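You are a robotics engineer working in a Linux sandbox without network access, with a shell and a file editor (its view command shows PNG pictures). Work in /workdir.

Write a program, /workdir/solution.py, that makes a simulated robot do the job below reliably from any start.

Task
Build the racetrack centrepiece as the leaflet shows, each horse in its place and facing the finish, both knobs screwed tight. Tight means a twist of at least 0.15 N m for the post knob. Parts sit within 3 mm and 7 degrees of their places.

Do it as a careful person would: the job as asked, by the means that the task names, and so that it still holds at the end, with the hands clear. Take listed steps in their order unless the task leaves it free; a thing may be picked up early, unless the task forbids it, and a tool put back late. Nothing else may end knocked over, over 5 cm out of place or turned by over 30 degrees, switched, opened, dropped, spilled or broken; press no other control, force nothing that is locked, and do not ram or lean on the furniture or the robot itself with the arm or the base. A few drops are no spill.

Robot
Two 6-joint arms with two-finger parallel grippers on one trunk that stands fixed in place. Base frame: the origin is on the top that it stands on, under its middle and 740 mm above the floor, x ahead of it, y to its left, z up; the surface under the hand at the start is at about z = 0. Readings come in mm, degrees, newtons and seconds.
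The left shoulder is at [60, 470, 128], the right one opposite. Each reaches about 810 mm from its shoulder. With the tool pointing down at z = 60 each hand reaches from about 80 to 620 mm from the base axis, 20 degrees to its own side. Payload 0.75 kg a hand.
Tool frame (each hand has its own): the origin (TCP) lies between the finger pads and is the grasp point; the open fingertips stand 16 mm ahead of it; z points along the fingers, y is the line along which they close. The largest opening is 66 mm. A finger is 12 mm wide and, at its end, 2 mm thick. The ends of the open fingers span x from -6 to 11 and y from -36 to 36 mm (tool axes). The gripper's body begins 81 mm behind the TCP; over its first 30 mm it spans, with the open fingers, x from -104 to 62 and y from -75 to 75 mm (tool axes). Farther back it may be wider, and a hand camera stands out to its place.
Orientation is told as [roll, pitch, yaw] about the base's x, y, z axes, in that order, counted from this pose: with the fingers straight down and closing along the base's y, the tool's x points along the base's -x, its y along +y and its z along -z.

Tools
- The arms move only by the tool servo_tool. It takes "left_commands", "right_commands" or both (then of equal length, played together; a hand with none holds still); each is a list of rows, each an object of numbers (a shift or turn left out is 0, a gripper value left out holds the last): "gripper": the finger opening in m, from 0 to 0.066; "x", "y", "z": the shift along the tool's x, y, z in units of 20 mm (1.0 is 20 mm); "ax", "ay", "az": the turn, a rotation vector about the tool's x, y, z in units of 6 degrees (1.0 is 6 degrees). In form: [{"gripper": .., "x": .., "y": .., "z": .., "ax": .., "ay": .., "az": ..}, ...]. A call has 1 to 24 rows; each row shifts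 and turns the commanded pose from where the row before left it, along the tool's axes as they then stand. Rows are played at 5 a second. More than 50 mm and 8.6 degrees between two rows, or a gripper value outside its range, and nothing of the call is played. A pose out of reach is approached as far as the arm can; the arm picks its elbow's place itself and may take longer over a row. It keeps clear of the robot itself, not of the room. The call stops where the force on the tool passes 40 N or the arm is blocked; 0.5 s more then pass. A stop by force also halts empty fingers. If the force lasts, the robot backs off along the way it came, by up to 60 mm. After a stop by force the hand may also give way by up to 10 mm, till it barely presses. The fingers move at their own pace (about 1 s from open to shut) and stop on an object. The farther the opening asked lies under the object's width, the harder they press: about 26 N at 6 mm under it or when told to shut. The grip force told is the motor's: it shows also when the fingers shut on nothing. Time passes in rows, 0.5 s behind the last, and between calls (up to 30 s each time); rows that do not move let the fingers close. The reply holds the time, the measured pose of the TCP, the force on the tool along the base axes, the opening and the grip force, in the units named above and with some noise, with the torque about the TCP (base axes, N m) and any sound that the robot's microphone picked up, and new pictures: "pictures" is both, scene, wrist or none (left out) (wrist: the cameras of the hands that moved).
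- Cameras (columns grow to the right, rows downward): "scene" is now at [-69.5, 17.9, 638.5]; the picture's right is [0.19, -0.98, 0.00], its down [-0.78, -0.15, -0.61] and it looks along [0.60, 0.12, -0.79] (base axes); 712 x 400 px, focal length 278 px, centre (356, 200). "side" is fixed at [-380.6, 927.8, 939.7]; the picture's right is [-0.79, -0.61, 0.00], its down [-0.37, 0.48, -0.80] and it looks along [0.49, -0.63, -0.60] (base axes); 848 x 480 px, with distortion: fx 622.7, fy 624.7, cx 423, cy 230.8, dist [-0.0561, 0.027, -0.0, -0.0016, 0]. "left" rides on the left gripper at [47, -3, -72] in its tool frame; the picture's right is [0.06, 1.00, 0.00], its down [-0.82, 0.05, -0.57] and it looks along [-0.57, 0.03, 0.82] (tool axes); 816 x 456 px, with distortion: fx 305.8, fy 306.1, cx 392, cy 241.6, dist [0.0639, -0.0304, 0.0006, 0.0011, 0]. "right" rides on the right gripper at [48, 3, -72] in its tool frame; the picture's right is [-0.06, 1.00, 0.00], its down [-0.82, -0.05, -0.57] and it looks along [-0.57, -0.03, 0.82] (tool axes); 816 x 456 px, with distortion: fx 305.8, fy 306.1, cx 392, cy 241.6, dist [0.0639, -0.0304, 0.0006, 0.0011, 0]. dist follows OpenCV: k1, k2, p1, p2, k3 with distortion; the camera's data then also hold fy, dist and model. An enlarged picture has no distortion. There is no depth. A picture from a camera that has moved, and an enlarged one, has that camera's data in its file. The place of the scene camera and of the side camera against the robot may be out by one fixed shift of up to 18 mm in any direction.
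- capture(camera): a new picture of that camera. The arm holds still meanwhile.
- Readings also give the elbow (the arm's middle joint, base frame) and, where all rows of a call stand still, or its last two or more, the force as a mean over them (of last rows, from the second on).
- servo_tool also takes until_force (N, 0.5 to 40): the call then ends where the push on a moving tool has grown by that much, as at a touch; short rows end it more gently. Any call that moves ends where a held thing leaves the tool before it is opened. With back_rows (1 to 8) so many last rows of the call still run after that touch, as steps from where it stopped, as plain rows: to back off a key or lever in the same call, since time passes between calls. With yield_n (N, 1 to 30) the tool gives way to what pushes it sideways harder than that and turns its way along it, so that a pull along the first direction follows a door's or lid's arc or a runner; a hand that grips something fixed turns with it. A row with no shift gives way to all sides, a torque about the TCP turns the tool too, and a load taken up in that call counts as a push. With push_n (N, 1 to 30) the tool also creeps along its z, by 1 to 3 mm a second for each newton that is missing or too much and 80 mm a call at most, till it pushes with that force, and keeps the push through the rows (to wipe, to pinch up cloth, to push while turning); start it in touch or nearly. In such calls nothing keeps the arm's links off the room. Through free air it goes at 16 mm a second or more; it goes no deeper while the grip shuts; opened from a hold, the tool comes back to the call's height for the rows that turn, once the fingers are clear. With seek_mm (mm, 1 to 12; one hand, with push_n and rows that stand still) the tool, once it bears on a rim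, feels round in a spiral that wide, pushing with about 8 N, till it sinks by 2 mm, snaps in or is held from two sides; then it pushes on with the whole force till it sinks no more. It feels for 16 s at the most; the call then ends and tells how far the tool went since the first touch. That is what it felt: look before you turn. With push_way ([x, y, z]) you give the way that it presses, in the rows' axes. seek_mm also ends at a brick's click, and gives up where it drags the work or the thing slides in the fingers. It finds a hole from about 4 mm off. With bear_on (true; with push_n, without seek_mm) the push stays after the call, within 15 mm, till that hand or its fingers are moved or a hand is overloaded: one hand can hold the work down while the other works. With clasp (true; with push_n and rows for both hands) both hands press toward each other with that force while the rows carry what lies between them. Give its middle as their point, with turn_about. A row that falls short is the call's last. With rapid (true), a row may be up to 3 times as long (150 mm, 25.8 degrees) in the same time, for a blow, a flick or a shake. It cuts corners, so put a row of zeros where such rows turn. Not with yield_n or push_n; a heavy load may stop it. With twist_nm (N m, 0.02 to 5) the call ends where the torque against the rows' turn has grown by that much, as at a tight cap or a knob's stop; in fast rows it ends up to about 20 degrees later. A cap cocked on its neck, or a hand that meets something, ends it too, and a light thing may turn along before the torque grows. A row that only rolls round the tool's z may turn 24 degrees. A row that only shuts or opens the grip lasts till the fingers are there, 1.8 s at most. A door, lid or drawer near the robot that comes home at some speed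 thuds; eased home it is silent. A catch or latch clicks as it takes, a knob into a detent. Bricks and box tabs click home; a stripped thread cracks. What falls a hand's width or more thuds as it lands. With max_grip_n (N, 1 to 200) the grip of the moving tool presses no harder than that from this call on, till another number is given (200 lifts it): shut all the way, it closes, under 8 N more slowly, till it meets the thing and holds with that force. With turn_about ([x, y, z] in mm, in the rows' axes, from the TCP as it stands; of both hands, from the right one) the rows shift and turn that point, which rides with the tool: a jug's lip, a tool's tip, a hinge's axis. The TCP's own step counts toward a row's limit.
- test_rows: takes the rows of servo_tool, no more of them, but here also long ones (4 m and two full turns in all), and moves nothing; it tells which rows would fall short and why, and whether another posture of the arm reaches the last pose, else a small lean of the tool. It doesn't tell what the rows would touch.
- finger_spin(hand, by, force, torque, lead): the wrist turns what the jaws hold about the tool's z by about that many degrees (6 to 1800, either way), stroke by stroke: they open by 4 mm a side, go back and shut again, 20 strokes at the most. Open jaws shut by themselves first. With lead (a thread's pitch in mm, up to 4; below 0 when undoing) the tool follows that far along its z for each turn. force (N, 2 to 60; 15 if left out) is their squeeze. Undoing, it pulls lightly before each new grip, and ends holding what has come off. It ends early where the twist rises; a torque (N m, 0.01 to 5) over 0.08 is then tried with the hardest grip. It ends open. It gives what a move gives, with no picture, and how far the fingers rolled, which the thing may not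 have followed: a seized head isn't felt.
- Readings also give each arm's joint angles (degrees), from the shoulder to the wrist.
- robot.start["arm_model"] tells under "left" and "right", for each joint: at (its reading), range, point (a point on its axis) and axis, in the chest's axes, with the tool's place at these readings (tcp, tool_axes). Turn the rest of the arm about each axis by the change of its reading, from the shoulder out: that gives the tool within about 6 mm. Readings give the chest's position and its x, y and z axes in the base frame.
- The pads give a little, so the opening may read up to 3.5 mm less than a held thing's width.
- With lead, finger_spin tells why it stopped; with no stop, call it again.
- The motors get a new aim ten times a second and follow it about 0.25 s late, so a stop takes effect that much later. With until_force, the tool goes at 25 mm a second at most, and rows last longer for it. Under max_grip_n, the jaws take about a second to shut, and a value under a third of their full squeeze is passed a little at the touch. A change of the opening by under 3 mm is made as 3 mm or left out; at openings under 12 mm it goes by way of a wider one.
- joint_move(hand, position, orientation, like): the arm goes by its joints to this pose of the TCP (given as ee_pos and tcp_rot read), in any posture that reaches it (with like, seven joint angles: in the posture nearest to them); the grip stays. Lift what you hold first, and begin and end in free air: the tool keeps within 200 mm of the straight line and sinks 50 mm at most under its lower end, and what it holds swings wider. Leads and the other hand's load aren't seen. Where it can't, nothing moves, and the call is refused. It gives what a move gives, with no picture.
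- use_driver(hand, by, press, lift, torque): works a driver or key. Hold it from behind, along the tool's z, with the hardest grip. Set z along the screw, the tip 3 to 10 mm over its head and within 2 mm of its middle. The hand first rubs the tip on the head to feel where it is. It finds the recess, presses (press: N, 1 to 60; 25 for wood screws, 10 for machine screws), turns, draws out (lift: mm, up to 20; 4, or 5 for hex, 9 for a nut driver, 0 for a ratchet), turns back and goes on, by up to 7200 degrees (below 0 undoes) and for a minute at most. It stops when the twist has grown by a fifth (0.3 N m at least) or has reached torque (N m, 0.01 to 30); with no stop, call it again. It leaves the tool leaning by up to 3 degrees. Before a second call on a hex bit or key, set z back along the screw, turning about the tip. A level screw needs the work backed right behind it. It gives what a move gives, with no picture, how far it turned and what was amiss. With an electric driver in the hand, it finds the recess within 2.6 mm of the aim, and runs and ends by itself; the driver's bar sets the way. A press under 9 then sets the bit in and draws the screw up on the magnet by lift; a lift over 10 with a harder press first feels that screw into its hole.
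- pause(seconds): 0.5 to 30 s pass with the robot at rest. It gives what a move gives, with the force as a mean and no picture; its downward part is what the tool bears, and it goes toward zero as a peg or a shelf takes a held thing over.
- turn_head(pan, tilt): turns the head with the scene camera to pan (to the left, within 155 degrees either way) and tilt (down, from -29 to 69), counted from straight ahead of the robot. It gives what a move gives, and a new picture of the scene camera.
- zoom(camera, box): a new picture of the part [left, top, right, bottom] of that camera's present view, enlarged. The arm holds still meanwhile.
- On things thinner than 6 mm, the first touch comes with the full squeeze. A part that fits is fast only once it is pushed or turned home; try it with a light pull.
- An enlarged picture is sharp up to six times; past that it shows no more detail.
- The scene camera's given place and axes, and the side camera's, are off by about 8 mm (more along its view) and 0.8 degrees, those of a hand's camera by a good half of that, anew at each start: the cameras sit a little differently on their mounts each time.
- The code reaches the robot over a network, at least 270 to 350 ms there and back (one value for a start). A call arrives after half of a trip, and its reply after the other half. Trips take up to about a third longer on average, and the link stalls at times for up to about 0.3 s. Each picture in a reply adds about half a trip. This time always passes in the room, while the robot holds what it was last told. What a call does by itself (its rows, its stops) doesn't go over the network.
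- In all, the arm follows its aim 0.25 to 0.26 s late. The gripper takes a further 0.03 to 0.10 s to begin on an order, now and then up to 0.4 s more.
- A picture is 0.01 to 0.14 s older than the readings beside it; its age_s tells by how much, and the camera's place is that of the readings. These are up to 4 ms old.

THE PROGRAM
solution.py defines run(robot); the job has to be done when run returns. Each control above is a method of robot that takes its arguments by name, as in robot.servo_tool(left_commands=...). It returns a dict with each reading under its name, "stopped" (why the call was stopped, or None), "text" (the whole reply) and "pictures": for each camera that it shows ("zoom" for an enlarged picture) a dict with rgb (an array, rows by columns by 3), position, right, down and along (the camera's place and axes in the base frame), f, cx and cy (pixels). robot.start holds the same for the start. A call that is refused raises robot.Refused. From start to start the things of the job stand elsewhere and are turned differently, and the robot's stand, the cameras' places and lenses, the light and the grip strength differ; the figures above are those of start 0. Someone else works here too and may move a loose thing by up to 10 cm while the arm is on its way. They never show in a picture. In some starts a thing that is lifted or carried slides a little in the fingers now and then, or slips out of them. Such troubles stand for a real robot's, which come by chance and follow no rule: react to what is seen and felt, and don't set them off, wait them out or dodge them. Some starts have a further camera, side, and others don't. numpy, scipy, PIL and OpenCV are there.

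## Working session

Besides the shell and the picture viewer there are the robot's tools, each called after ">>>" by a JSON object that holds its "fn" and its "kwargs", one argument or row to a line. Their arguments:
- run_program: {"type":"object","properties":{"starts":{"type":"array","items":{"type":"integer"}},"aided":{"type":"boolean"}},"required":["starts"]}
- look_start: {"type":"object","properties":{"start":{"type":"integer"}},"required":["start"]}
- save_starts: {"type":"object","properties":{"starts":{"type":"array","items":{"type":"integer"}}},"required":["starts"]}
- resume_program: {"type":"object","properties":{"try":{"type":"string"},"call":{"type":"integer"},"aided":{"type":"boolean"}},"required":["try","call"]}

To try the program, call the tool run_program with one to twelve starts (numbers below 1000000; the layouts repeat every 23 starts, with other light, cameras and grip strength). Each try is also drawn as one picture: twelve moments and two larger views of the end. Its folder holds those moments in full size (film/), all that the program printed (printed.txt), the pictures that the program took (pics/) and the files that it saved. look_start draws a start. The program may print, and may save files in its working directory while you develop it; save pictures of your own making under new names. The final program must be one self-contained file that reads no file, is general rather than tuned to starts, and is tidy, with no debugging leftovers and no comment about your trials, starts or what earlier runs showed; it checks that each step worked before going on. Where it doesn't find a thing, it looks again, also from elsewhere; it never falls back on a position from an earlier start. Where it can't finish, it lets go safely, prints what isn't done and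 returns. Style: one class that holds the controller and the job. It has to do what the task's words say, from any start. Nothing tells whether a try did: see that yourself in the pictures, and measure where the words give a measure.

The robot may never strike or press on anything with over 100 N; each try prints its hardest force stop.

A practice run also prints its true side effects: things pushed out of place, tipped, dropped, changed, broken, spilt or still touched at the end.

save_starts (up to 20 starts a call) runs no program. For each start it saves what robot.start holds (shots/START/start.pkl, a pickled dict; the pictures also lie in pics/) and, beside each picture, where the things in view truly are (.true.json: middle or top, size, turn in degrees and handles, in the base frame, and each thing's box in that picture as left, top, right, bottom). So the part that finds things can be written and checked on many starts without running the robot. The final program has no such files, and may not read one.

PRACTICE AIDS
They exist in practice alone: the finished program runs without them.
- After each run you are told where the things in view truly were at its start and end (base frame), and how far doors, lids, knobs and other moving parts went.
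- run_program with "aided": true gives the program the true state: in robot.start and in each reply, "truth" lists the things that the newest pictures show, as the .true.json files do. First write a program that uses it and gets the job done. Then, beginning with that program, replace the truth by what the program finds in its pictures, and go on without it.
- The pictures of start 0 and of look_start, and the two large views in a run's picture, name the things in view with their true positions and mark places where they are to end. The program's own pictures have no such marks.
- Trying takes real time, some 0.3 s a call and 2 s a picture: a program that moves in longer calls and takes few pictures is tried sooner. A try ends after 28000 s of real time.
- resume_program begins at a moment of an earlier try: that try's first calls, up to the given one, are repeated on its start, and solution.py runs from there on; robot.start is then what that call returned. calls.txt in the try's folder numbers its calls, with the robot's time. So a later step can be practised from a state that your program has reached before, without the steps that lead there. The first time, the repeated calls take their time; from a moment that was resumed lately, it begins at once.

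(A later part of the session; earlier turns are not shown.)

```bash
cd /workdir && cat src/30_plan.py src/40_find.py
```

```text
    # ------------------------------------------------------------ keeping clear

    def arm_shapes(self, hand):
        """The arm as it stands, as (shape, pose) pairs."""
        arm = self.arm[hand]
        elbow, wrist, tool = self.links(hand, self.joints(hand))
        shapes = [(PALM_SHAPE, tool), (fingers(round(self.opening(hand))), tool)]
        for start, end, shape in ((arm.shoulder, elbow, UPPER_ARM), (elbow, wrist, FOREARM)):
            x, y = unit(end - start), unit(np.cross((0, 0, 1), wrist - arm.shoulder))
            shapes.append((shape, frame(np.c_[x, y, np.cross(x, y)], start)))
        return shapes

    def floors(self):
        return [(TABLE, np.eye(4)), (BOARD, self.board)] + [(TRAY.shape, tray) for tray in self.trays]

    def fixtures(self):
        return ([(LEAFLET, self.leaflet), (POLE, np.eye(4))]
                + [(ARM_BASE, shift(*self.arm[hand].shoulder[:2])) for hand in HANDS])

    def lying_about(self, without=()):
        return [(part.kind.shape, part.pose) for part in self.parts
                if part.pose is not None and not any(part is other for other in without)]

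    def world(self, hand, without=(), other_parked=False):
        """The planes of all that this hand has to keep clear of."""
        def planes(shapes):
            return np.concatenate([shape.bulk @ inv(pose) for shape, pose in shapes])

        loose = self.lying_about(without) + [(SURROUNDINGS, self.bench)]
        other = [] if other_parked else self.arm_shapes(OTHER[hand])
        own_base = [(KEEP_OUT, shift(*self.arm[hand].shoulder[:2]))]
        return Record(floors=planes(self.floors()), things=planes(loose + self.fixtures() + other + own_base),
                      by_links=planes(loose + self.fixtures()[:2] + other))

    def clearances(self, hand, world, joints, opening, load=None):
        """Columns: fingers to floors, fingers to things, palm and links to floors, to things, to the arm itself."""
        arm = self.arm[hand]
        elbow, wrist, tool = self.links(hand, joints)
        tips = fingers(round(opening)).skins + ([] if load is None else [load])
        balls = np.linspace(np.broadcast_to(arm.shoulder, elbow.shape), elbow, 7)[2:], np.linspace(elbow, wrist, 7)[1:]
        links = (np.concatenate(balls) @ world.by_links[..., :3].reshape(-1, 3).T + world.by_links[..., 3].ravel())
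        links = links.reshape(links.shape[:2] + world.by_links.shape[:2]).max(3).min((0, 2)) - 38
        corners = carry(tool, np.concatenate([PALM[0], PALM[2], PALM[3]]))
        own = []
        for start, end, radius in ((arm.shoulder, elbow, 36), (elbow, wrist, 24)):
            start, axis = np.broadcast_to(start, end.shape)[:, None], (end - start)[:, None]
            share = np.clip(np.sum((corners - start) * axis, -1) / np.sum(axis * axis, -1), 0, 1)
            own.append(norm(corners - start - share[..., None] * axis, axis=-1).min(1) - radius)
        return np.stack([gaps(world.floors, tool, tips, 80.0), gaps(world.things, tool, tips),
                         gaps(world.floors, tool, PALM_SKIN),
                         np.minimum(gaps(world.things, tool, PALM_SKIN), links), np.min(own, 0)], 1)

    def strain(self, hand, joints):
        """How awkward a posture is; inf where the arm cannot be trusted to take it."""
        arm = self.arm[hand]
        joints = np.asarray(joints, float)
        motors = joints - arm.offsets
        fold = motors[..., 2] - arm.bend
        low, high = arm.limits + [[25], [-25]] * np.array([1, 0.2, 0.3, 3.2, 0.1, 0.2])
        with np.errstate(invalid="ignore"):
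            fine = np.all((motors > low) & (motors < high), -1) & (motors[..., 4] > 20) & (fold > 17)
        cost = ((np.maximum(45 - fold, 0) / 20) ** 2 + (np.maximum(np.abs(motors[..., 4] - 75) - 30, 0) / 20) ** 2
                + (motors[..., 3] / 75) ** 2 + (motors[..., 5] / 220) ** 2 + (np.maximum(fold - 140, 0) / 20) ** 2)
        return np.where(fine, cost, np.inf)

    def raised(self, hand, joints, height):
        """The posture with the tool that much higher, drawn in as far as the arm needs."""
        arm = self.arm[hand]
        pose = shift(z=height) @ self.forward(hand, joints)
        wrist = pose[:3, 3] - pose[:3, 2] * arm.hand - arm.shoulder
        longest = max(580, norm(wrist - (0, 0, height)))
        excess = max(norm(wrist[:2]) - np.sqrt(max(longest ** 2 - wrist[2] ** 2, 0)), 0)
        return self.inverse(hand, shift(*(-excess * unit(wrist[:2]))) @ pose)

    def route(self, hand, goal, world, opening, load=None):
        """Waypoints of joint angles that lead to the goal with as much room to spare as can be had, or None."""
        start = self.joints(hand)
        ends = self.clearances(hand, world, np.array([start, goal]), opening, load)
        places = self.forward(hand, np.array([start, goal]))[:, :3, 3]
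        scale = np.array([9, 8, 6, 2.5, 3, 1.5])
        known = {}

        def is_free(a, b, growth):
            key = a.tobytes() + b.tobytes()
            if key not in known:
                steps = np.linspace(a, b, int(norm((b - a) * scale) / 18) + 2)
                known[key] = (norm(self.forward(hand, steps)[:, None, :3, 3] - places, axis=2),
                              self.clearances(hand, world, steps, opening, load))
            away, room = known[key]
            eased = np.minimum(ends - 2, 0.7 * ends)[None] + growth * np.maximum(away - 25, 0)[..., None]
            return np.all(room > np.minimum(eased.min(1), np.array([200, 125, 230, 125, 27]) * growth))

        def options(joints):
            poses = [self.raised(hand, joints, height) for height in (35, 70, 120, 190, 270)]
            poses += [self.inverse(hand, self.forward(hand, joints) @ shift(z=-back)) for back in (60, 130)]
            return [[]] + [[q] for q in poses if np.isfinite(self.strain(hand, q))]

        middles = [[]]
        for waist, roll in ((start, start), (goal, goal), ((start + goal) / 2,) * 2, (start, goal), (goal, start)):
            for reach, height in ((330, 260), (330, 380), (460, 300)):
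                middle = self.inverse(hand, self.tool_frame(hand, self.arm[hand].shoulder * (1, 1, 0) + (reach, 0, height), 15))
                middles.append([np.r_[waist[0], middle[1:5], roll[5]]])
        paths = [[start, *a, *m, *b, goal] for a, m, b in product(options(start), middles, options(goal))]
        paths.sort(key=lambda path: norm(np.diff(path, axis=0) * scale, axis=1).sum() + 20 * len(path))
        for growth, path in product((0.22, 0.12, 0.05), paths):
            if all(is_free(a, b, growth) for a, b in zip(path, path[1:])):
                print("  route", growth, len(path)) if growth < 0.2 else 0  #D
                return path[1:]
        return None

    def travel(self, hand, goal, opening=None):
        """Takes the hand, with what it holds, through free air to a posture."""
        held = self.arm[hand].held
        width = max(self.opening(hand), opening or 0)
        load = None if held is None else carry(held.in_hand, held.part.kind.shape.corners)
        path = self.route(hand, goal, self.world(hand, [held.part] if held else []), width, load)
        if path is None:
            raise Trouble(f"no free way for the {hand} arm")
        if self.swing(hand, *path, grip=opening)["stopped"]:
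            raise Trouble(f"the {hand} arm was stopped on its way")
        self.restart_command(hand, goal)

    def close_view(self, point, distance, earlier=()):
        """A hand camera's view of a point, clear of the fingers and from another side than earlier views; or None."""
        bearing, slant, roll = (grid.ravel() for grid in np.meshgrid(np.arange(0, 360, 30), (12, 30, 48), np.arange(0, 360, 45)))
        rays = turn(2, bearing) @ turn(1, -slant) @ turn(2, roll) @ TOOL_DOWN
        cameras = frame(rays @ turn(1, 18), point - distance * rays[..., 2])
        fresh = in_sight(point + (0, 0, 8), cameras[:, :3, 3], [(*thing, 0.0) for thing in self.lying_about() + self.fixtures()])
        for view in earlier:
            fresh &= angle_between(rays[..., 2], point - view.pose[:3, 3]) > 38
        options = []
        for hand in HANDS:
            joints = self.inverse(hand, cameras @ shift(*-self.arm[hand].mount[:3, 3]))
            cost = self.strain(hand, joints) + slant / 50 + np.abs(joints - self.joints(hand)).max(1) / 100
            live = np.flatnonzero(fresh & np.isfinite(cost))
            if len(live):
                room = self.clearances(hand, self.world(hand, other_parked=True), joints[live], WIDEST)
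                options += [(cost[k], hand, joints[k]) for k in live[np.all(room > (55, 25, 55, 25, 10), 1)]]
        if not options:
            return None
        _, hand, joints = min(options, key=lambda option: option[0])
        self.park(OTHER[hand])
        self.travel(hand, joints, WIDEST)
        return self.wrist_view(hand)

    # ------------------------------------------------------------ finding the parts

    def panorama(self):
        """The scene camera's whole view, put together from nine enlargements."""
        whole = self.scene_view(self.call("capture", camera="scene"), "scene")
        height, width = whole.rgb.shape[:2]
        view = Record(rgb=cv2.resize(whole.rgb, None, fx=3, fy=3), pose=whole.pose, dist=whole.dist,
                      focal=whole.focal * 3, centre=whole.centre * 3 + 1)
        columns, rows = (np.round(np.linspace(0, size, 4)).astype(int).tolist() for size in (width, height))
        for top, bottom in zip(rows, rows[1:]):
            for left, right in zip(columns, columns[1:]):
                tile = self.scene_view(self.call("zoom", camera="scene", box=[left, top, right, bottom]), "zoom")
                gain = whole.rgb[top:bottom, left:right].mean((0, 1)) / tile.rgb.mean((0, 1))
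                scale = view.focal / tile.focal
                cv2.warpAffine((tile.rgb * gain).clip(0, 255).astype(np.uint8),
                               np.c_[np.diag(scale), view.centre - scale * tile.centre],
                               view.rgb.shape[1::-1], view.rgb, cv2.INTER_LINEAR, cv2.BORDER_TRANSPARENT)
        return view

    def floor_at(self, points):
        """The height of the table, the board or a tray under points."""
        height = np.zeros(np.shape(points)[:-1])
        for shape, pose in self.floors()[1:]:
            local = carry(inv(pose), points)[..., :2]
            over = np.all((local > shape.corners.min(0)[:2]) & (local < shape.corners.max(0)[:2]), -1)
            height = np.where(over, pose[2, 3], height)
        return height

    def grounds(self):
        """The corners of the evenly coloured faces that parts may lie on."""
        slabs = [carry(pose, shape.corners) for shape, pose in self.floors()[1:]]
        return slabs + [slab[1::2] for slab in slabs] + [carry(self.board, strip) for strip in GRASS.solids]

    def screens(self, view, without=()):
        """All that may hide something in a view, as (shape, pose, margin)."""
        shapes = [(shape, pose, 1.0) for shape, pose in self.lying_about(without)]
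        shapes += [(*fixture, 0.0) for fixture in self.fixtures()] + [(*floor, -2.0) for floor in self.floors()[1:]]
        for hand in HANDS:
            palm, tips, *links = self.arm_shapes(hand)
            own = norm(carry(palm[1], self.arm[hand].mount[:3, 3]) - view.pose[:3, 3]) < 20
            shapes += [(*tips, 1.0)] if own else [(*tips, 2.0), (*palm, 4.0)] + [(*link, 0.0) for link in links]
        return shapes

    @staticmethod
    def fit_resting(kind, pose, looks, slack, **options):
        """Fits a part that rests on something level."""
        yaw = 0 if kind.round and abs(pose[2, 2]) > 0.99 else np.degrees(slack / kind.shape.radius) * 1.3
        return fit_shape(kind.shape, pose, looks, (slack, slack, 1.0, 0, 0, yaw), **options)

    def seeds(self, kind, view, found, near, within):
        """Points on the bench where a paint map is densest."""
        grid = carry(self.bench, np.stack(np.meshgrid(np.arange(*WORK_X, 3.0), np.arange(*WORK_Y, 3.0), 0), -1)[:, :, 0])
        grid[..., 2] = self.floor_at(grid) + 14
        pixels = project(view, grid)
        seen = in_picture(view, pixels) & (unit(grid - view.pose[:3, 3]) @ view.pose[:3, 2] > 0.5)
        if near is not None:
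            seen &= norm(grid[..., :2] - near[:2], axis=-1) < within
        density = cv2.GaussianBlur(sample(found, pixels) * seen, (0, 0), kind.shape.radius / 9)
        window = np.ones((int(kind.shape.radius / 4) * 2 + 1,) * 2, np.uint8)
        peaks = (density >= cv2.dilate(density, window)) & (density > 0.11)
        return grid[peaks][np.argsort(-density[peaks] / grid[peaks][:, 2])[:10]]

    def unexplained(self, kind, view, screens):
        """Where a view shows a kind's paint on nothing that is known."""
        known = [(shape, pose) for shape, pose, margin in screens if margin >= 0] + [(SURROUNDINGS, self.bench)]
        if kind.paint not in ("black", "white"):
            known = [(shape, pose) for shape, pose in known if shape.coats[0] not in ("black", "table")]
        if kind is TRAY:
            return cv2.morphologyEx(paint_map(view, kind.paint, known + [(BOARD, self.board)]), cv2.MORPH_CLOSE, np.ones((25, 25)))
        return paint_map(view, kind.paint, known, self.grounds())

    def search(self, kind, view, near=None, within=50.0, without=(), guesses=()):
        """Fits of a resting part at guessed poses and on a view's unexplained patches of its paint, best first."""
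        looks = [(view, self.screens(view, without))]
        found = self.unexplained(kind, *looks[0])
        groups = [[(pose, -0.1)] for pose in guesses] + [
            placings(kind, view, found, seed, float(self.floor_at(seed)))
            for seed in self.seeds(kind, view, found, near, within)]
        fits = []
        for group in filter(None, groups):
            trials = [(self.fit_resting(kind, pose, looks, 3.0, passes=2, count=110), handicap) for pose, handicap in group]
            first, handicap = max(trials, key=lambda trial: trial[0].score - trial[1])
            away = unit((first.pose[:3, 3] - view.pose[:3, 3]) * (1, 1, 0)) * min(kind.shape.radius / 8, 9)
            best = max((self.fit_resting(kind, shift(*(away * way)) @ first.pose, looks, 2.0) for way in (0, -1, 1)),
                       key=lambda fit: fit.score)
            best.centre = carry(best.pose, kind.centre)
            best.cover = sample(found, project(view, carry(best.pose, kind.core))).mean()
            best.worth = best.score - handicap - 0.5 * max(0.8 - best.share, 0) - max(0.5 - best.cover, 0) * (handicap >= 0)
            fits.append(best)
        return sorted(fits, key=lambda fit: -fit.worth)

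    def search_tumbled(self, kind, views, near, without, guesses):
        """The best fit to several views of a part that lies near a point in any attitude."""
        looks = [(view, self.screens(view, without)) for view in views]
        maps = [(view, self.unexplained(kind, view, screens)) for view, screens in looks]
        resting_fits = [fit for view in views for fit in self.search(kind, view, near, without=without)[:1]]

        def loosely(pose, slack, **options):
            doubt = np.repeat([slack, np.degrees(slack / min(kind.shape.radius, 30))], 3)
            return fit_shape(kind.shape, pose, looks, doubt, least_grain=1.0, **options)

        def judged(pose, handicap):
            fits = [fit_shape(kind.shape, pose, [look], (1.2, 1.2, 1.2, 0, 0, 0), passes=2) for look in looks]
            corners = carry(pose, kind.shape.corners)
            cover = np.mean([sample(found, project(view, carry(pose, kind.core))) for view, found in maps])
            score = sum(fit.score * fit.share for fit in fits) / max(sum(fit.share for fit in fits), 0.8)
            worth = score - handicap - 0.5 * max(0.4 - cover, 0) + min(corners[:, 2].min() + 3, 0) / 30
            return Record(pose=pose, worth=worth, info=np.array([fit.score for fit in fits] + [cover, handicap]))  #D
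            return Record(pose=pose, worth=worth)

        trials = [loosely(pose, 2.5, passes=2, count=70) for pose in tumblings(kind, maps, near)]
        steady = [self.fit_resting(kind, pose, looks, 2.5, least_grain=1.0) for pose in [fit.pose for fit in resting_fits] + guesses]
        free = [loosely(fit.pose, 2.5) for fit in steady + sorted(trials, key=lambda fit: -fit.score)[:8]]
        return max([judged(fit.pose, 0) for fit in steady] + [judged(fit.pose, 0.06) for fit in free], key=lambda fit: fit.worth)

    def slots(self, name):
        """Where parts of this kind may sit in the trays."""
        trays = [pose for tray in self.trays for pose in tray @ TRAY.symmetry if pose[:3, 0] @ self.bench[:3, 0] > 0.5]
        return [tray @ shift(x, y) for tray in trays for x, y in SLOTS.get(name, ())]

    def note_parts(self, view):
        """Gives the parts whose places are unknown the best fits in a view, paint by paint."""
        for paint in PAINTS:
            lost = [part for part in self.parts if part.pose is None and part.kind.paint == paint]
            fits = [(fit.worth + KINDS[name].shape.radius / 400, name, fit.pose) for name in {part.name for part in lost}
                    for fit in self.search(KINDS[name], view, guesses=self.slots(name)) if fit.worth > 0.48]
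            for _, name, pose in sorted(fits, key=lambda fit: -fit[0]):
                core = carry(pose, KINDS[name].core)
                part = next((part for part in lost if part.name == name and part.pose is None), None)
                if part and all(np.isfinite(enters(other.kind.shape, other.pose, view.pose[:3, 3], core, 1.5)).mean() < 0.45
                                for other in lost if other.pose is not None):
                    part.pose = pose

    def note_trays(self, view):
        """Finds the two trays; what stands in one that has been moved goes along with it."""
        before, found = self.trays, []
        self.trays = []
        for fit in self.search(TRAY, view, without=self.parts, guesses=before):
            if fit.worth > 0.3 and len(found) < 2 and all(norm((fit.pose - tray)[:2, 3]) > 180 for tray in found):
                found.append(fit.pose)
        self.trays = found if len(found) >= len(before) else before
        for old in before:
            new = min((pose for tray in self.trays for pose in tray @ TRAY.symmetry), key=lambda pose: norm(amount(inv(old) @ pose)))
            print("  tray", amount(inv(old) @ new))  #D
            for part in self.parts:
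                if part.pose is not None and np.abs((inv(old) @ part.pose)[:2, 3]).max() < 100 and 4 < norm(amount(inv(old) @ new)) < 150:
                    part.pose = new @ inv(old) @ part.pose

    def survey(self):
        """Finds the leaflet, the trays and the parts."""
        view = self.panorama()
        self.bench = self.board.copy()
        self.leaflet = self.bench @ shift(-150, 190, -BOARD_HEIGHT)
        screens = [screen for screen in self.screens(view) if screen[0] is not LEAFLET]
        starts = [self.leaflet @ motion((x, y, 0, 0, 0, yaw)) for x in (-36, -12, 12, 36) for y in (-14, 10) for yaw in (-2, 2)]
        self.leaflet = max((fit_shape(LEAFLET, pose, [(view, screens)], (8, 8, 0, 0, 0, 2), passes=4) for pose in starts),
                           key=lambda fit: fit.score).pose
        self.note_trays(view)
        self.note_parts(view)

    def lookalikes(self, part):
        """The loose parts of other kinds that this one may be mistaken for."""
        return [other for other in self.parts if other.step is None and other.name != part.name
                and other.kind.round and other.kind.paint == part.kind.paint]

    def examine(self, part, lead):
        """Looks from up to three sides at a pose that a lost part may have; tells whether it was found near there."""
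        rivals, views, spot = self.lookalikes(part), [], carry(lead, part.kind.centre)
        guesses = [pose for pose in self.slots(part.name) + [lead] if norm(carry(pose, part.kind.centre) - spot) < 40]
        while len(views) < 3 and (view := self.close_view(spot, 150 + part.kind.shape.radius, views)):
            views.append(view)
            fits = self.search(part.kind, view, spot, without=rivals, guesses=guesses)
            print(f"  [{self.ncall}] lead", spot, *["%.2f %.2f %s" % (fit.worth, fit.cover, fit.centre) for fit in fits[:1]])  #D
            if len(views) == 1 and not any(fit.cover > 0.3 or fit.worth > 0.5 for fit in fits):
                return False
            spot = fits[0].centre if len(views) == 1 else spot
        if not views:
            return False
        fit = self.search_tumbled(part.kind, views, spot, rivals, guesses)
        print("  examined %.2f" % fit.worth, fit.info, amount(fit.pose))  #D
        if fit.worth < 0.52 or any(self.search_tumbled(KINDS[name], views, spot, rivals, []).worth > fit.worth
                                   for name in {rival.name for rival in rivals}):
            return False
        looks = [(view, self.screens(view)) for view in views]
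        part.pose, part.examined = right_way_up(fit.pose, looks) if part.name == "banner" else fit.pose, True
        for rival in rivals:
            if rival.pose is not None and norm(carry(rival.pose, rival.kind.centre) - spot) < 20:
                rival.pose = None
        return True

    def shown(self, view, points, farthest=np.inf):
        """Which points a view shows."""
        rays = points - view.pose[:3, 3]
        return (in_picture(view, project(view, points), 25) & (unit(rays) @ view.pose[:3, 2] > 0.6)
                & (norm(rays, axis=1) < farthest) & in_sight(view.pose[:3, 3], points, self.screens(view)))

    def locate(self, part):
        """Looks for a lost part from the head, then through a hand's camera: at likely spots first, then all over."""
        for hand in HANDS:
            self.park(hand)
        self.follow_board()
        view = self.panorama()
        self.note_trays(view)
        print(f"[{self.ncall}] LOCATE", part.name, "t", self.reading["t"])  #D
        cells = carry(self.bench, np.stack(np.meshgrid(np.arange(*WORK_X, 50) + 25, np.arange(*WORK_Y, 50) + 25, 5), -1).reshape(-1, 3))
        cells = cells[np.all([depth_in(shape, carry(inv(pose), cells)).min(1) > 10
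                              for shape, pose in self.fixtures() + [(SURROUNDINGS, self.bench)]], 0)]
        leads = [] if part.last is None else [(0.6, part.last)]
        cells = cells[np.argsort(norm(cells - part.last[:3, 3], axis=1) if leads else self.shown(view, cells), kind="stable")]
        tried = []
        while len(cells):
            if view is not None:
                fits = self.search(part.kind, view, without=self.lookalikes(part), guesses=self.slots(part.name))
                leads += [(fit.worth, fit.pose) for fit in fits if fit.worth > 0.2 and (fit.cover > 0.4 or fit.worth > 0.5)][:3]
            for _, lead in sorted(leads, key=lambda lead: -lead[0]):
                spot = carry(lead, part.kind.centre)
                if all(norm(spot - other) > 30 for other in tried):
                    tried.append(spot)
                    if self.examine(part, lead):
                        return
            view = self.close_view(cells[0], 260)
            cells = cells[1:] if view is None else cells[1:][~self.shown(view, cells[1:], 420)]
        raise Trouble(f"a {part.name} was not found")
```

```bash
cd /workdir && cat src/60_move.py
```

```text
    # ------------------------------------------------------------ taking a part

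    def opening_for(self, hand, part, tool, width):
        """As wide an opening round a part as the things next to it allow."""
        world = self.world(hand, [part], other_parked=True)
        joints = self.inverse(hand, np.array([tool, tool @ shift(z=-15)]))
        rooms = [self.clearances(hand, world, joints, width + extra)[:, 1].min() for extra in (24, 20, 16, 12)]
        return min(width + 24 - 4 * int(np.argmax(np.minimum(rooms, 5) - 0.1 * np.arange(4))), WIDEST)

    def look_at(self, part, view):
        """Brings a resting part's pose up to date from a fresh view; tells whether it is still there."""
        fit = self.fit_resting(part.kind, part.pose, [(view, self.screens(view, [part]))], 3.5, passes=4)
        print(f"  look {part.name} {fit.score:.2f} {fit.share:.2f}", amount(inv(part.pose) @ fit.pose))  #D
        if fit.score < 0.6 or part.kind.round or part.pose[2, 2] < 0.99:
            fit = self.search(part.kind, view, carry(part.pose, part.kind.centre), without=[part], guesses=[fit.pose])[0]
            rivals = [rival for name in {other.name for other in self.lookalikes(part) if not part.examined}
                      for rival in self.search(KINDS[name], view, fit.centre, 15, [part])]
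            print("  search %.2f" % fit.score, amount(inv(part.pose) @ fit.pose).round(), [round(rival.score, 2) for rival in rivals])  #D
            least = 0.58 if part.kind.paint == "gold" and not part.examined else 0.45
            if fit.score < least or any(rival.score > fit.score for rival in rivals):
                return False
        part.pose = fit.pose
        return True

    def settle_on(self, hand, tool, spots, tolerance, tries):
        """Nudges the hand until spots in its frame stand, seen from above, where a tool frame has them."""
        for attempt in range(tries + 1):
            gap = carry(self.tool(hand), spots) - carry(tool, spots)
            miss, height = norm(gap[:, :2], axis=1).max(), gap[:, 2].mean()
            print("  settle", gap.mean(0), "%.2f" % miss)  #D
            if attempt == tries or (miss < tolerance and abs(height) < 2.5):
                return
            self.nudge(hand, tool)

    def close_on(self, hand, part, tool, width):
        """Runs the open fingers in to a tool frame on a part and shuts them."""
        opening = self.opening(hand)
        above = tool @ shift(z=-0.55 * APPROACH)
        path = np.r_[self.line(hand, self.tool(hand), above), self.line(hand, above, tool)]
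        self.swing(hand, *path, speed=14, spin=4, rest=1)
        if (inv(tool) @ self.tool(hand))[2, 3] < -5:
            self.back_off(hand)
            raise Trouble(f"the fingers landed on the {part.name}", lost=part)
        self.settle_on(hand, tool, [(0, 0, 12)], 1.6, 2)
        slack = amount(inv(self.tool(hand)) @ tool) * (1, 0, 1, 0, 1, 0)
        self.grip(hand, 0)
        print("  grip %.1f of %.0f" % (self.opening(hand), width))  #D
        if not width - 6.5 < self.opening(hand) < width + 3:
            self.grip(hand, opening)
            self.back_off(hand)
            raise Trouble(f"the {part.name} was missed", lost=part)
        self.arm[hand].held = Record(part=part, in_hand=motion(slack) @ inv(tool) @ part.pose, width=width, stood=False)
        self.forget(part)

    def pick(self, plan):
        """Takes a part as planned, unless a look at it shows that the plan no longer fits."""
        hand, part = plan.hand, plan.part
        grasp = inv(part.pose) @ plan.tool
        opening = self.opening_for(hand, part, plan.tool, plan.width)
        self.travel(hand, self.inverse(hand, plan.tool @ shift(z=-APPROACH)), opening)
        if not self.look_at(part, self.wrist_view(hand)):
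            raise Trouble(f"the {part.name} is not where it was", lost=part)
        variants = part.pose @ part.kind.symmetry @ grasp
        changes = norm(amount(inv(plan.tool) @ variants), axis=1)
        tool = variants[changes.argmin()]
        cost = self.hold_costs(hand, self.world(hand, [part]), tool[None], np.array([plan.width]), plan.lift, 1.0)
        if changes.min() < 18 and np.isfinite(cost[0]):
            self.close_on(hand, part, tool, plan.width)
            held = self.arm[hand].held
            held.in_hand, held.stood = plan.skew @ held.in_hand, part.last[2, 2] > 0.99
            self.glide(hand, shift(z=plan.lift + HOVER) @ tool)
            self.fit_held(hand, [self.wrist_view(hand)])

    def hand_over(self, hand, move):
        """Passes the held part to the other hand."""
        held, other = self.arm[hand].held, OTHER[hand]
        part = held.part
        self.travel(hand, move.posture)
        self.fit_held(hand, [self.wrist_view(hand)])
        part.pose = self.tool(hand) @ held.in_hand
        try:
            self.travel(other, self.inverse(other, part.pose @ move.taker @ shift(z=-APPROACH)), move.width + HANDOVER_SLACK)
            view = self.wrist_view(other)
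            self.check_hold(hand)
            looks = [(view, self.screens(view, [part]))]
            fit = max((fit_shape(part.kind.shape, part.pose @ shift(*aside), looks, (3, 3, 3, 1.5, 1.5, 1.5), passes=4)
                       for aside in np.r_[np.zeros((1, 3)), 6 * np.eye(3), -6 * np.eye(3)]), key=lambda fit: fit.score)
            print("  taker %.2f" % fit.score, fit.scores, amount(inv(part.pose @ move.taker) @ fit.pose @ move.taker), fit.spread)  #D
            part.pose = fit.pose
            self.close_on(other, part, part.pose @ move.taker, move.width)
        finally:
            part.pose = None
        self.release(hand, held.width + HANDOVER_SLACK)
        self.check_hold(other)
        self.park(hand)
        self.fit_held(other, [self.wrist_view(other)])

    def back_off(self, hand, distance=APPROACH, **options):
        return self.glide(hand, self.tool(hand) @ shift(z=-distance), speed=18, **options)

    # ------------------------------------------------------------ setting a part down

    def follow_board(self):
        """Keeps up with the board, should it have been moved."""
        def fit_board(view, pose):
            fit = fit_together([(GRASS, pose), (MOUTHS, pose)], [(view, self.screens(view))], (4, 4, 0, 0, 0, 1),
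                               shift(*carry(pose, BOARD.middle)), 4, 500)
            return fit.score, fit.move @ pose

        score, board = fit_board(self.zoom("scene", carry(self.board, BOARD.corners)), self.board)
        print("  board %.2f" % score, amount(inv(self.board) @ board))  #D
        if score < 0.45:
            guess = self.rough_board(self.scene_view(self.call("capture", camera="scene"), "scene"))
            if guess is not None:
                guess[2, 3] = self.board[2, 3]
                score, board = fit_board(self.zoom("scene", carry(guess, BOARD.corners)), guess)
        if score > 0.45:
            for part in self.parts:
                if part.plugged:
                    part.pose = board @ inv(self.board) @ part.pose
            self.board = board

    def view_error(self, view, place, far):
        """The motion that takes a place to where a view finds it, by the things round it; None if it does not."""
        near = self.pose_of(place)[:3, 3]
        built = [part for part in self.parts if part.plugged and norm((part.pose[:3, 3] - near)[:2]) < 110]
        if place.screwed:
            marks, sway = [(part.kind.shape, part.pose) for part in built if part.name == "banner"], (2.5, 2.5, 1, 0.7, 0.7, 0.8)
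        else:
            marks, sway = [(GRASS, self.board), (MOUTHS, self.board)], (1.5, 1.5, 1, 0.2, 0.2, 0.3)
            marks += [(part.kind.shape, part.pose) for part in built if part.name != "banner"]
        pivot = frame(view.pose[:3, :3] if far else np.eye(3), near)
        looks = [(view, self.screens(view))]
        fit = max((fit_together(marks, looks, np.r_[(slack, slack, 1), sway[3:]] if far else sway, pivot, 4, 500)
                   for slack in ((1.5, 4) if far else (0,))), key=lambda fit: fit.score)
        print("  error %.2f" % fit.score, fit.scores, amount(inv(pivot) @ fit.move @ pivot), fit.spread[:3])  #D
        return fit.move if fit.score > 0.3 else None

    def views_round(self, hand, points, place):
        """Views of some points from this hand, the head and the other hand, all tied to where this hand finds a place."""
        views, error = [self.wrist_view(hand)], np.eye(4)
        if place.plugged:
            far = [self.zoom(camera, points) for camera in ("scene", OTHER[hand])]
            found = self.view_error(views[0], place, False)
            seen = found is not None
            error = found if seen else error
            for view in far:
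                found = self.view_error(view, place, True)
                if found is not None:
                    view.pose = error @ inv(found) @ view.pose
                    views.append(view)
            if len(views) == 1 and not seen:
                raise Trouble("the board is not where it was")
        return views, error

    def fit_held(self, hand, views):
        """Measures how the part sits in the fingers, between which it may have slid or swung."""
        held, tool = self.arm[hand].held, self.tool(hand)
        looks = [(view, self.screens(view, [held.part])) for view in views]
        shape, pivot = held.part.kind.shape, tool @ shift(z=10)
        best = None
        for _ in range(3):
            fits = [fit_shape(shape, pivot @ motion(slip) @ shift(z=-10) @ held.in_hand, looks, (3, 1, 3, 2, 4, 1), pivot, passes=4)
                    for slip in SLIPS]
            fit = fits[np.argmax([fit.score for fit in fits] - np.abs(SLIPS) @ (0.0015, 0, 0.0015, 0, 0.003, 0))]
            slip = amount(inv(pivot) @ fit.pose @ inv(tool @ held.in_hand) @ pivot)
            print("  held %.2f" % fit.score, fit.scores, slip, fit.spread)  #D
            if best and fit.score < best.score + 0.08:
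                break
            best, held.in_hand = fit, inv(tool) @ fit.pose
            if norm(slip) < 9:
                break
        return best.score

    def sight(self, hand, place, twist):
        """Measures the held part afresh; gives the pose that it has to reach, as this hand finds it."""
        held = self.arm[hand].held
        part = held.part
        part.pose = self.tool(hand) @ held.in_hand
        points = np.concatenate([carry(pose, part.kind.shape.corners) for pose in (part.pose, self.pose_of(place))])
        views, error = self.views_round(hand, points, place)
        part.pose = None
        self.check_hold(hand)
        self.fit_held(hand, views)
        if part.name == "banner":
            pose = self.tool(hand) @ held.in_hand
            if (turned := right_way_up(pose, [(view, self.screens(view)) for view in views])) is not pose:
                held.in_hand = inv(self.tool(hand)) @ turned
                raise Trouble("the banner is upside down")
        seat = error @ self.pose_of(place)
        if place.screwed:
            screen = [(part.kind.shape, self.tool(hand) @ held.in_hand, 1.0)]
            looks = [(view, self.screens(view, self.parts) + screen) for view in views]
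            stud = fit_shape(STUD, seat, looks, (0.7, 0.7, 0, 0, 0, 0), count=60)
            print("  stud %.2f" % stud.score, stud.scores, (stud.pose - seat)[:3, 3], stud.spread[:2])  #D
            seat = stud.pose
        return seat @ twist

    def feet_off(self, hand, target):
        """How far the held part's feet are from a pose: the worst miss sideways, the least and the greatest height."""
        held = self.arm[hand].held
        gap = carry(self.tool(hand) @ held.in_hand, held.part.kind.feet) - carry(target, held.part.kind.feet)
        return norm(gap[:, :2], axis=1).max(), gap[:, 2].min(), gap[:, 2].max()

    def dip(self, hand, place, target, attempt):
        """Lines the held part up just over its seat and lowers it a little way in; later attempts aim round about."""
        held = self.arm[hand].held
        lowest = self.feet_off(hand, target)[1]
        if lowest < place.lift + 2:
            self.glide(hand, shift(z=place.lift + 4 - lowest) @ self.tool(hand), speed=6)
        aside = turn(2, 137.5 * attempt) @ (0.3 * np.sqrt(max(attempt - 1, 0)), 0, 0)
        above = shift(*aside[:2], place.lift + 2.5) @ target @ inv(held.in_hand)
        if norm(amount(inv(self.tool(hand)) @ above)) > 16:
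            self.glide(hand, shift(z=5) @ above, speed=8)
        self.nudge(hand, above)
        self.settle_on(hand, above, carry(held.in_hand, held.part.kind.feet), 0.5 if held.part.name in ("post", "knob") else 0.9, 3)
        self.glide(hand, shift(z=-7) @ above, speed=3.5, rest=1)
        print("  dip", (self.tool(hand) @ held.in_hand - target)[:3, 3], self.reading[hand + "_force"])  #D

    def bear_down(self, hand, tools, force):
        """Presses straight down while the tool goes through these frames, and eases off again."""
        path = self.inverse(hand, shift(z=-1) @ tools)
        levers = np.degrees(self.forward(hand, path[:, None] + np.eye(6)) - self.forward(hand, path)[:, None])[..., 2, 3] / 1000
        self.follow(hand, path - force * np.minimum(np.arange(1, len(path) + 1) / 3, 1)[:, None] * levers / STIFFNESS)
        print("  press", force, len(tools), (self.tool(hand) - tools[0])[:3, 3], self.reading[hand + "_force"])  #D
        self.nudge(hand, self.tool(hand))

    def press(self, hand, force):
        """Presses the held part home, a round one with a turn to and fro."""
        held, tool = self.arm[hand].held, self.tool(hand)
        axis = shift(*(tool @ held.in_hand)[:3, 3])
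        angles = 20 * np.r_[0, 0, 0, np.sin(np.linspace(0, 2 * np.pi, 17))] if held.part.kind.round else np.zeros(5)
        angles = angles[(np.abs(angles) < 1) | self.free_angles(hand, held.part, axis, inv(axis) @ tool, angles, held.width)]
        self.bear_down(hand, axis @ frame(turn(2, -angles)) @ inv(axis) @ tool, force)

    def tamp(self, part):
        """Presses on the middle of a part's top with shut fingers."""
        top = part.pose @ shift(z=part.kind.shape.corners[:, 2].max())
        attitudes = turn(2, np.arange(0, 360, 90))[:, None] @ turn(1, (0, -12, 12)) @ TOOL_DOWN
        tools = top @ frame(attitudes.reshape(-1, 3, 3)) @ shift(z=-FINGERTIPS)
        costs = np.array([self.hold_costs(hand, self.world(hand, [part], other_parked=True), tools, np.zeros(len(tools)), 0)
                          for hand in HANDS])
        if np.isinf(costs.min()):
            raise Trouble(f"no hand can press on the {part.name}")
        side, choice = np.unravel_index(costs.argmin(), costs.shape)
        hand, tool = HANDS[side], tools[choice]
        self.park(OTHER[hand])
        self.travel(hand, self.inverse(hand, tool @ shift(z=-APPROACH)), 0)
        self.glide(hand, shift(z=4) @ tool)
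        self.settle_on(hand, shift(z=4) @ tool, [(0, 0, FINGERTIPS)], 1.5, 2)
        self.glide(hand, shift(z=-1) @ tool, speed=4, rest=1)
        self.bear_down(hand, np.array([tool] * 5), 8)
        self.back_off(hand, rest=1)

    def insert(self, hand, place, twist):
        """Brings the held part home into its seat, looking after each move at how it stands."""
        held = self.arm[hand].held
        home = 1.2 + THREAD * place.screwed
        snug = held.part.kind.round and held.part.kind.foot > 0
        dips = pushes = 0
        while dips < 10:
            target = self.sight(hand, place, twist)
            miss, _, height = self.feet_off(hand, target)
            print("  [%d] OFF miss %.2f height %.2f" % (self.ncall, miss, height), amount(inv(target) @ self.tool(hand) @ held.in_hand))  #D
            askew = snug and angle_between((self.tool(hand) @ held.in_hand)[:3, 2], target[:3, 2]) > 4
            entry = 0.4 if snug and miss < 1.2 and not pushes else 2
            if height > max(place.lift - entry, home) or miss > (6 if height < home else 3):
                self.dip(hand, place, target, dips)
                dips, pushes = dips + 1, 0
            elif height < home and not askew or pushes == 4:
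                return
            elif pushes or snug:
                pushes += 1
                if askew:
                    self.nudge(hand, shift(z=height) @ target @ inv(held.in_hand))
                self.press(hand, 4 * pushes + 7 * snug)
            else:
                pushes += 1
                self.glide(hand, shift(z=-2.5) @ target @ inv(held.in_hand), speed=5, rest=1)
                print("  push", (self.tool(hand) @ held.in_hand - target)[:3, 3], self.reading[hand + "_force"])  #D
        raise Trouble(f"the {held.part.name} does not go in")

    def release(self, hand, opening, distance=APPROACH):
        self.arm[hand].held = None
        self.grip(hand, opening)
        self.back_off(hand, distance, rest=1)

    def check_seat(self, hand, part, place, pose, tolerance):
        """Looks whether a part that a hand has just left stands in a pose."""
        part.pose = pose
        views, error = self.views_round(hand, carry(pose, part.kind.shape.corners), place)
        looks = [(view, self.screens(view, [part])) for view in views]
        fit = fit_shape(part.kind.shape, error @ pose, looks, (1.5, 1.5, 2, 2, 2, 1.5), passes=4)
        off = amount(inv(error @ pose) @ fit.pose)
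        print("  put %.2f" % fit.score, fit.scores, off)  #D
        if fit.score < 0.4 or (place.plugged and (norm(off[:2]) > 4 or off[2] > tolerance or norm(off[3:5]) > 6)):
            raise Trouble(f"the {part.name} does not sit", lost=part)
        part.plugged = place.plugged
        if part.name == "banner" and place.plugged:
            part.pose = inv(error) @ fit.pose

    def put(self, hand, place, twist):
        """Sets the held part at a place and checks that it sits there."""
        held = self.arm[hand].held
        part = held.part
        self.follow_board()
        above = self.inverse(hand, shift(z=place.lift + HOVER) @ self.pose_of(place) @ twist @ inv(held.in_hand))
        self.travel(hand, above)
        if place.plugged:
            try:
                self.insert(hand, place, twist)
            except Trouble:
                self.glide(hand, shift(z=self.forward(hand, above)[2, 3] - self.tool(hand)[2, 3]) @ self.tool(hand))
                raise
        else:
            self.glide(hand, shift(z=-2) @ self.sight(hand, place, twist) @ inv(held.in_hand), speed=5, rest=1)
        if place.screwed:
            self.catch_thread(hand)
        opening = self.opening_for(hand, part, self.tool(hand), held.width) - 4
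        self.release(hand, opening, 28 if place.screwed else APPROACH)
        self.check_seat(hand, part, place, shift(z=(THREAD - 0.5) * place.screwed) @ self.pose_of(place) @ twist, 2.2 + place.screwed)

    def lay_down(self, hand):
        """Lays the held part on a free spot of the table, as nearly as can be in a way in which it rests."""
        held = self.arm[hand].held
        part, kind = held.part, held.part.kind
        tilts = np.arange(-40, 41, 5)
        attitudes = turn(1, tilts) @ TOOL_DOWN @ held.in_hand[:3, :3]
        ups = (np.array(kind.rests)[:, None] @ kind.symmetry[:, :3, :3])[:, :, 2].reshape(-1, 3)
        attitude = attitudes[np.argmin(angle_between(attitudes[:, None, 2], ups).min(1) + np.abs(tilts) / 2)]
        tools = np.array([place.pose for place in self.table_spots(part, attitude, range(0, 360, 30))]) @ inv(held.in_hand)
        tools = shift(z=max(3 - carry(tools[0], fingers(held.width + 12).corners)[:, 2].min(), 0)) @ tools
        costs = self.hold_costs(hand, self.world(hand), tools, np.full(len(tools), held.width), 0, 0.7)
        if np.isinf(costs.min()):
            raise Trouble(f"there is no room to lay the {part.name} down")
        tool = tools[costs.argmin()]
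        print(f"[{self.ncall}] LAY DOWN", hand, amount(tool))  #D
        self.travel(hand, self.inverse(hand, shift(z=HOVER) @ tool))
        self.glide(hand, tool, speed=5, rest=1)
        part.last = tool @ held.in_hand
        self.release(hand, held.width + 20)
```

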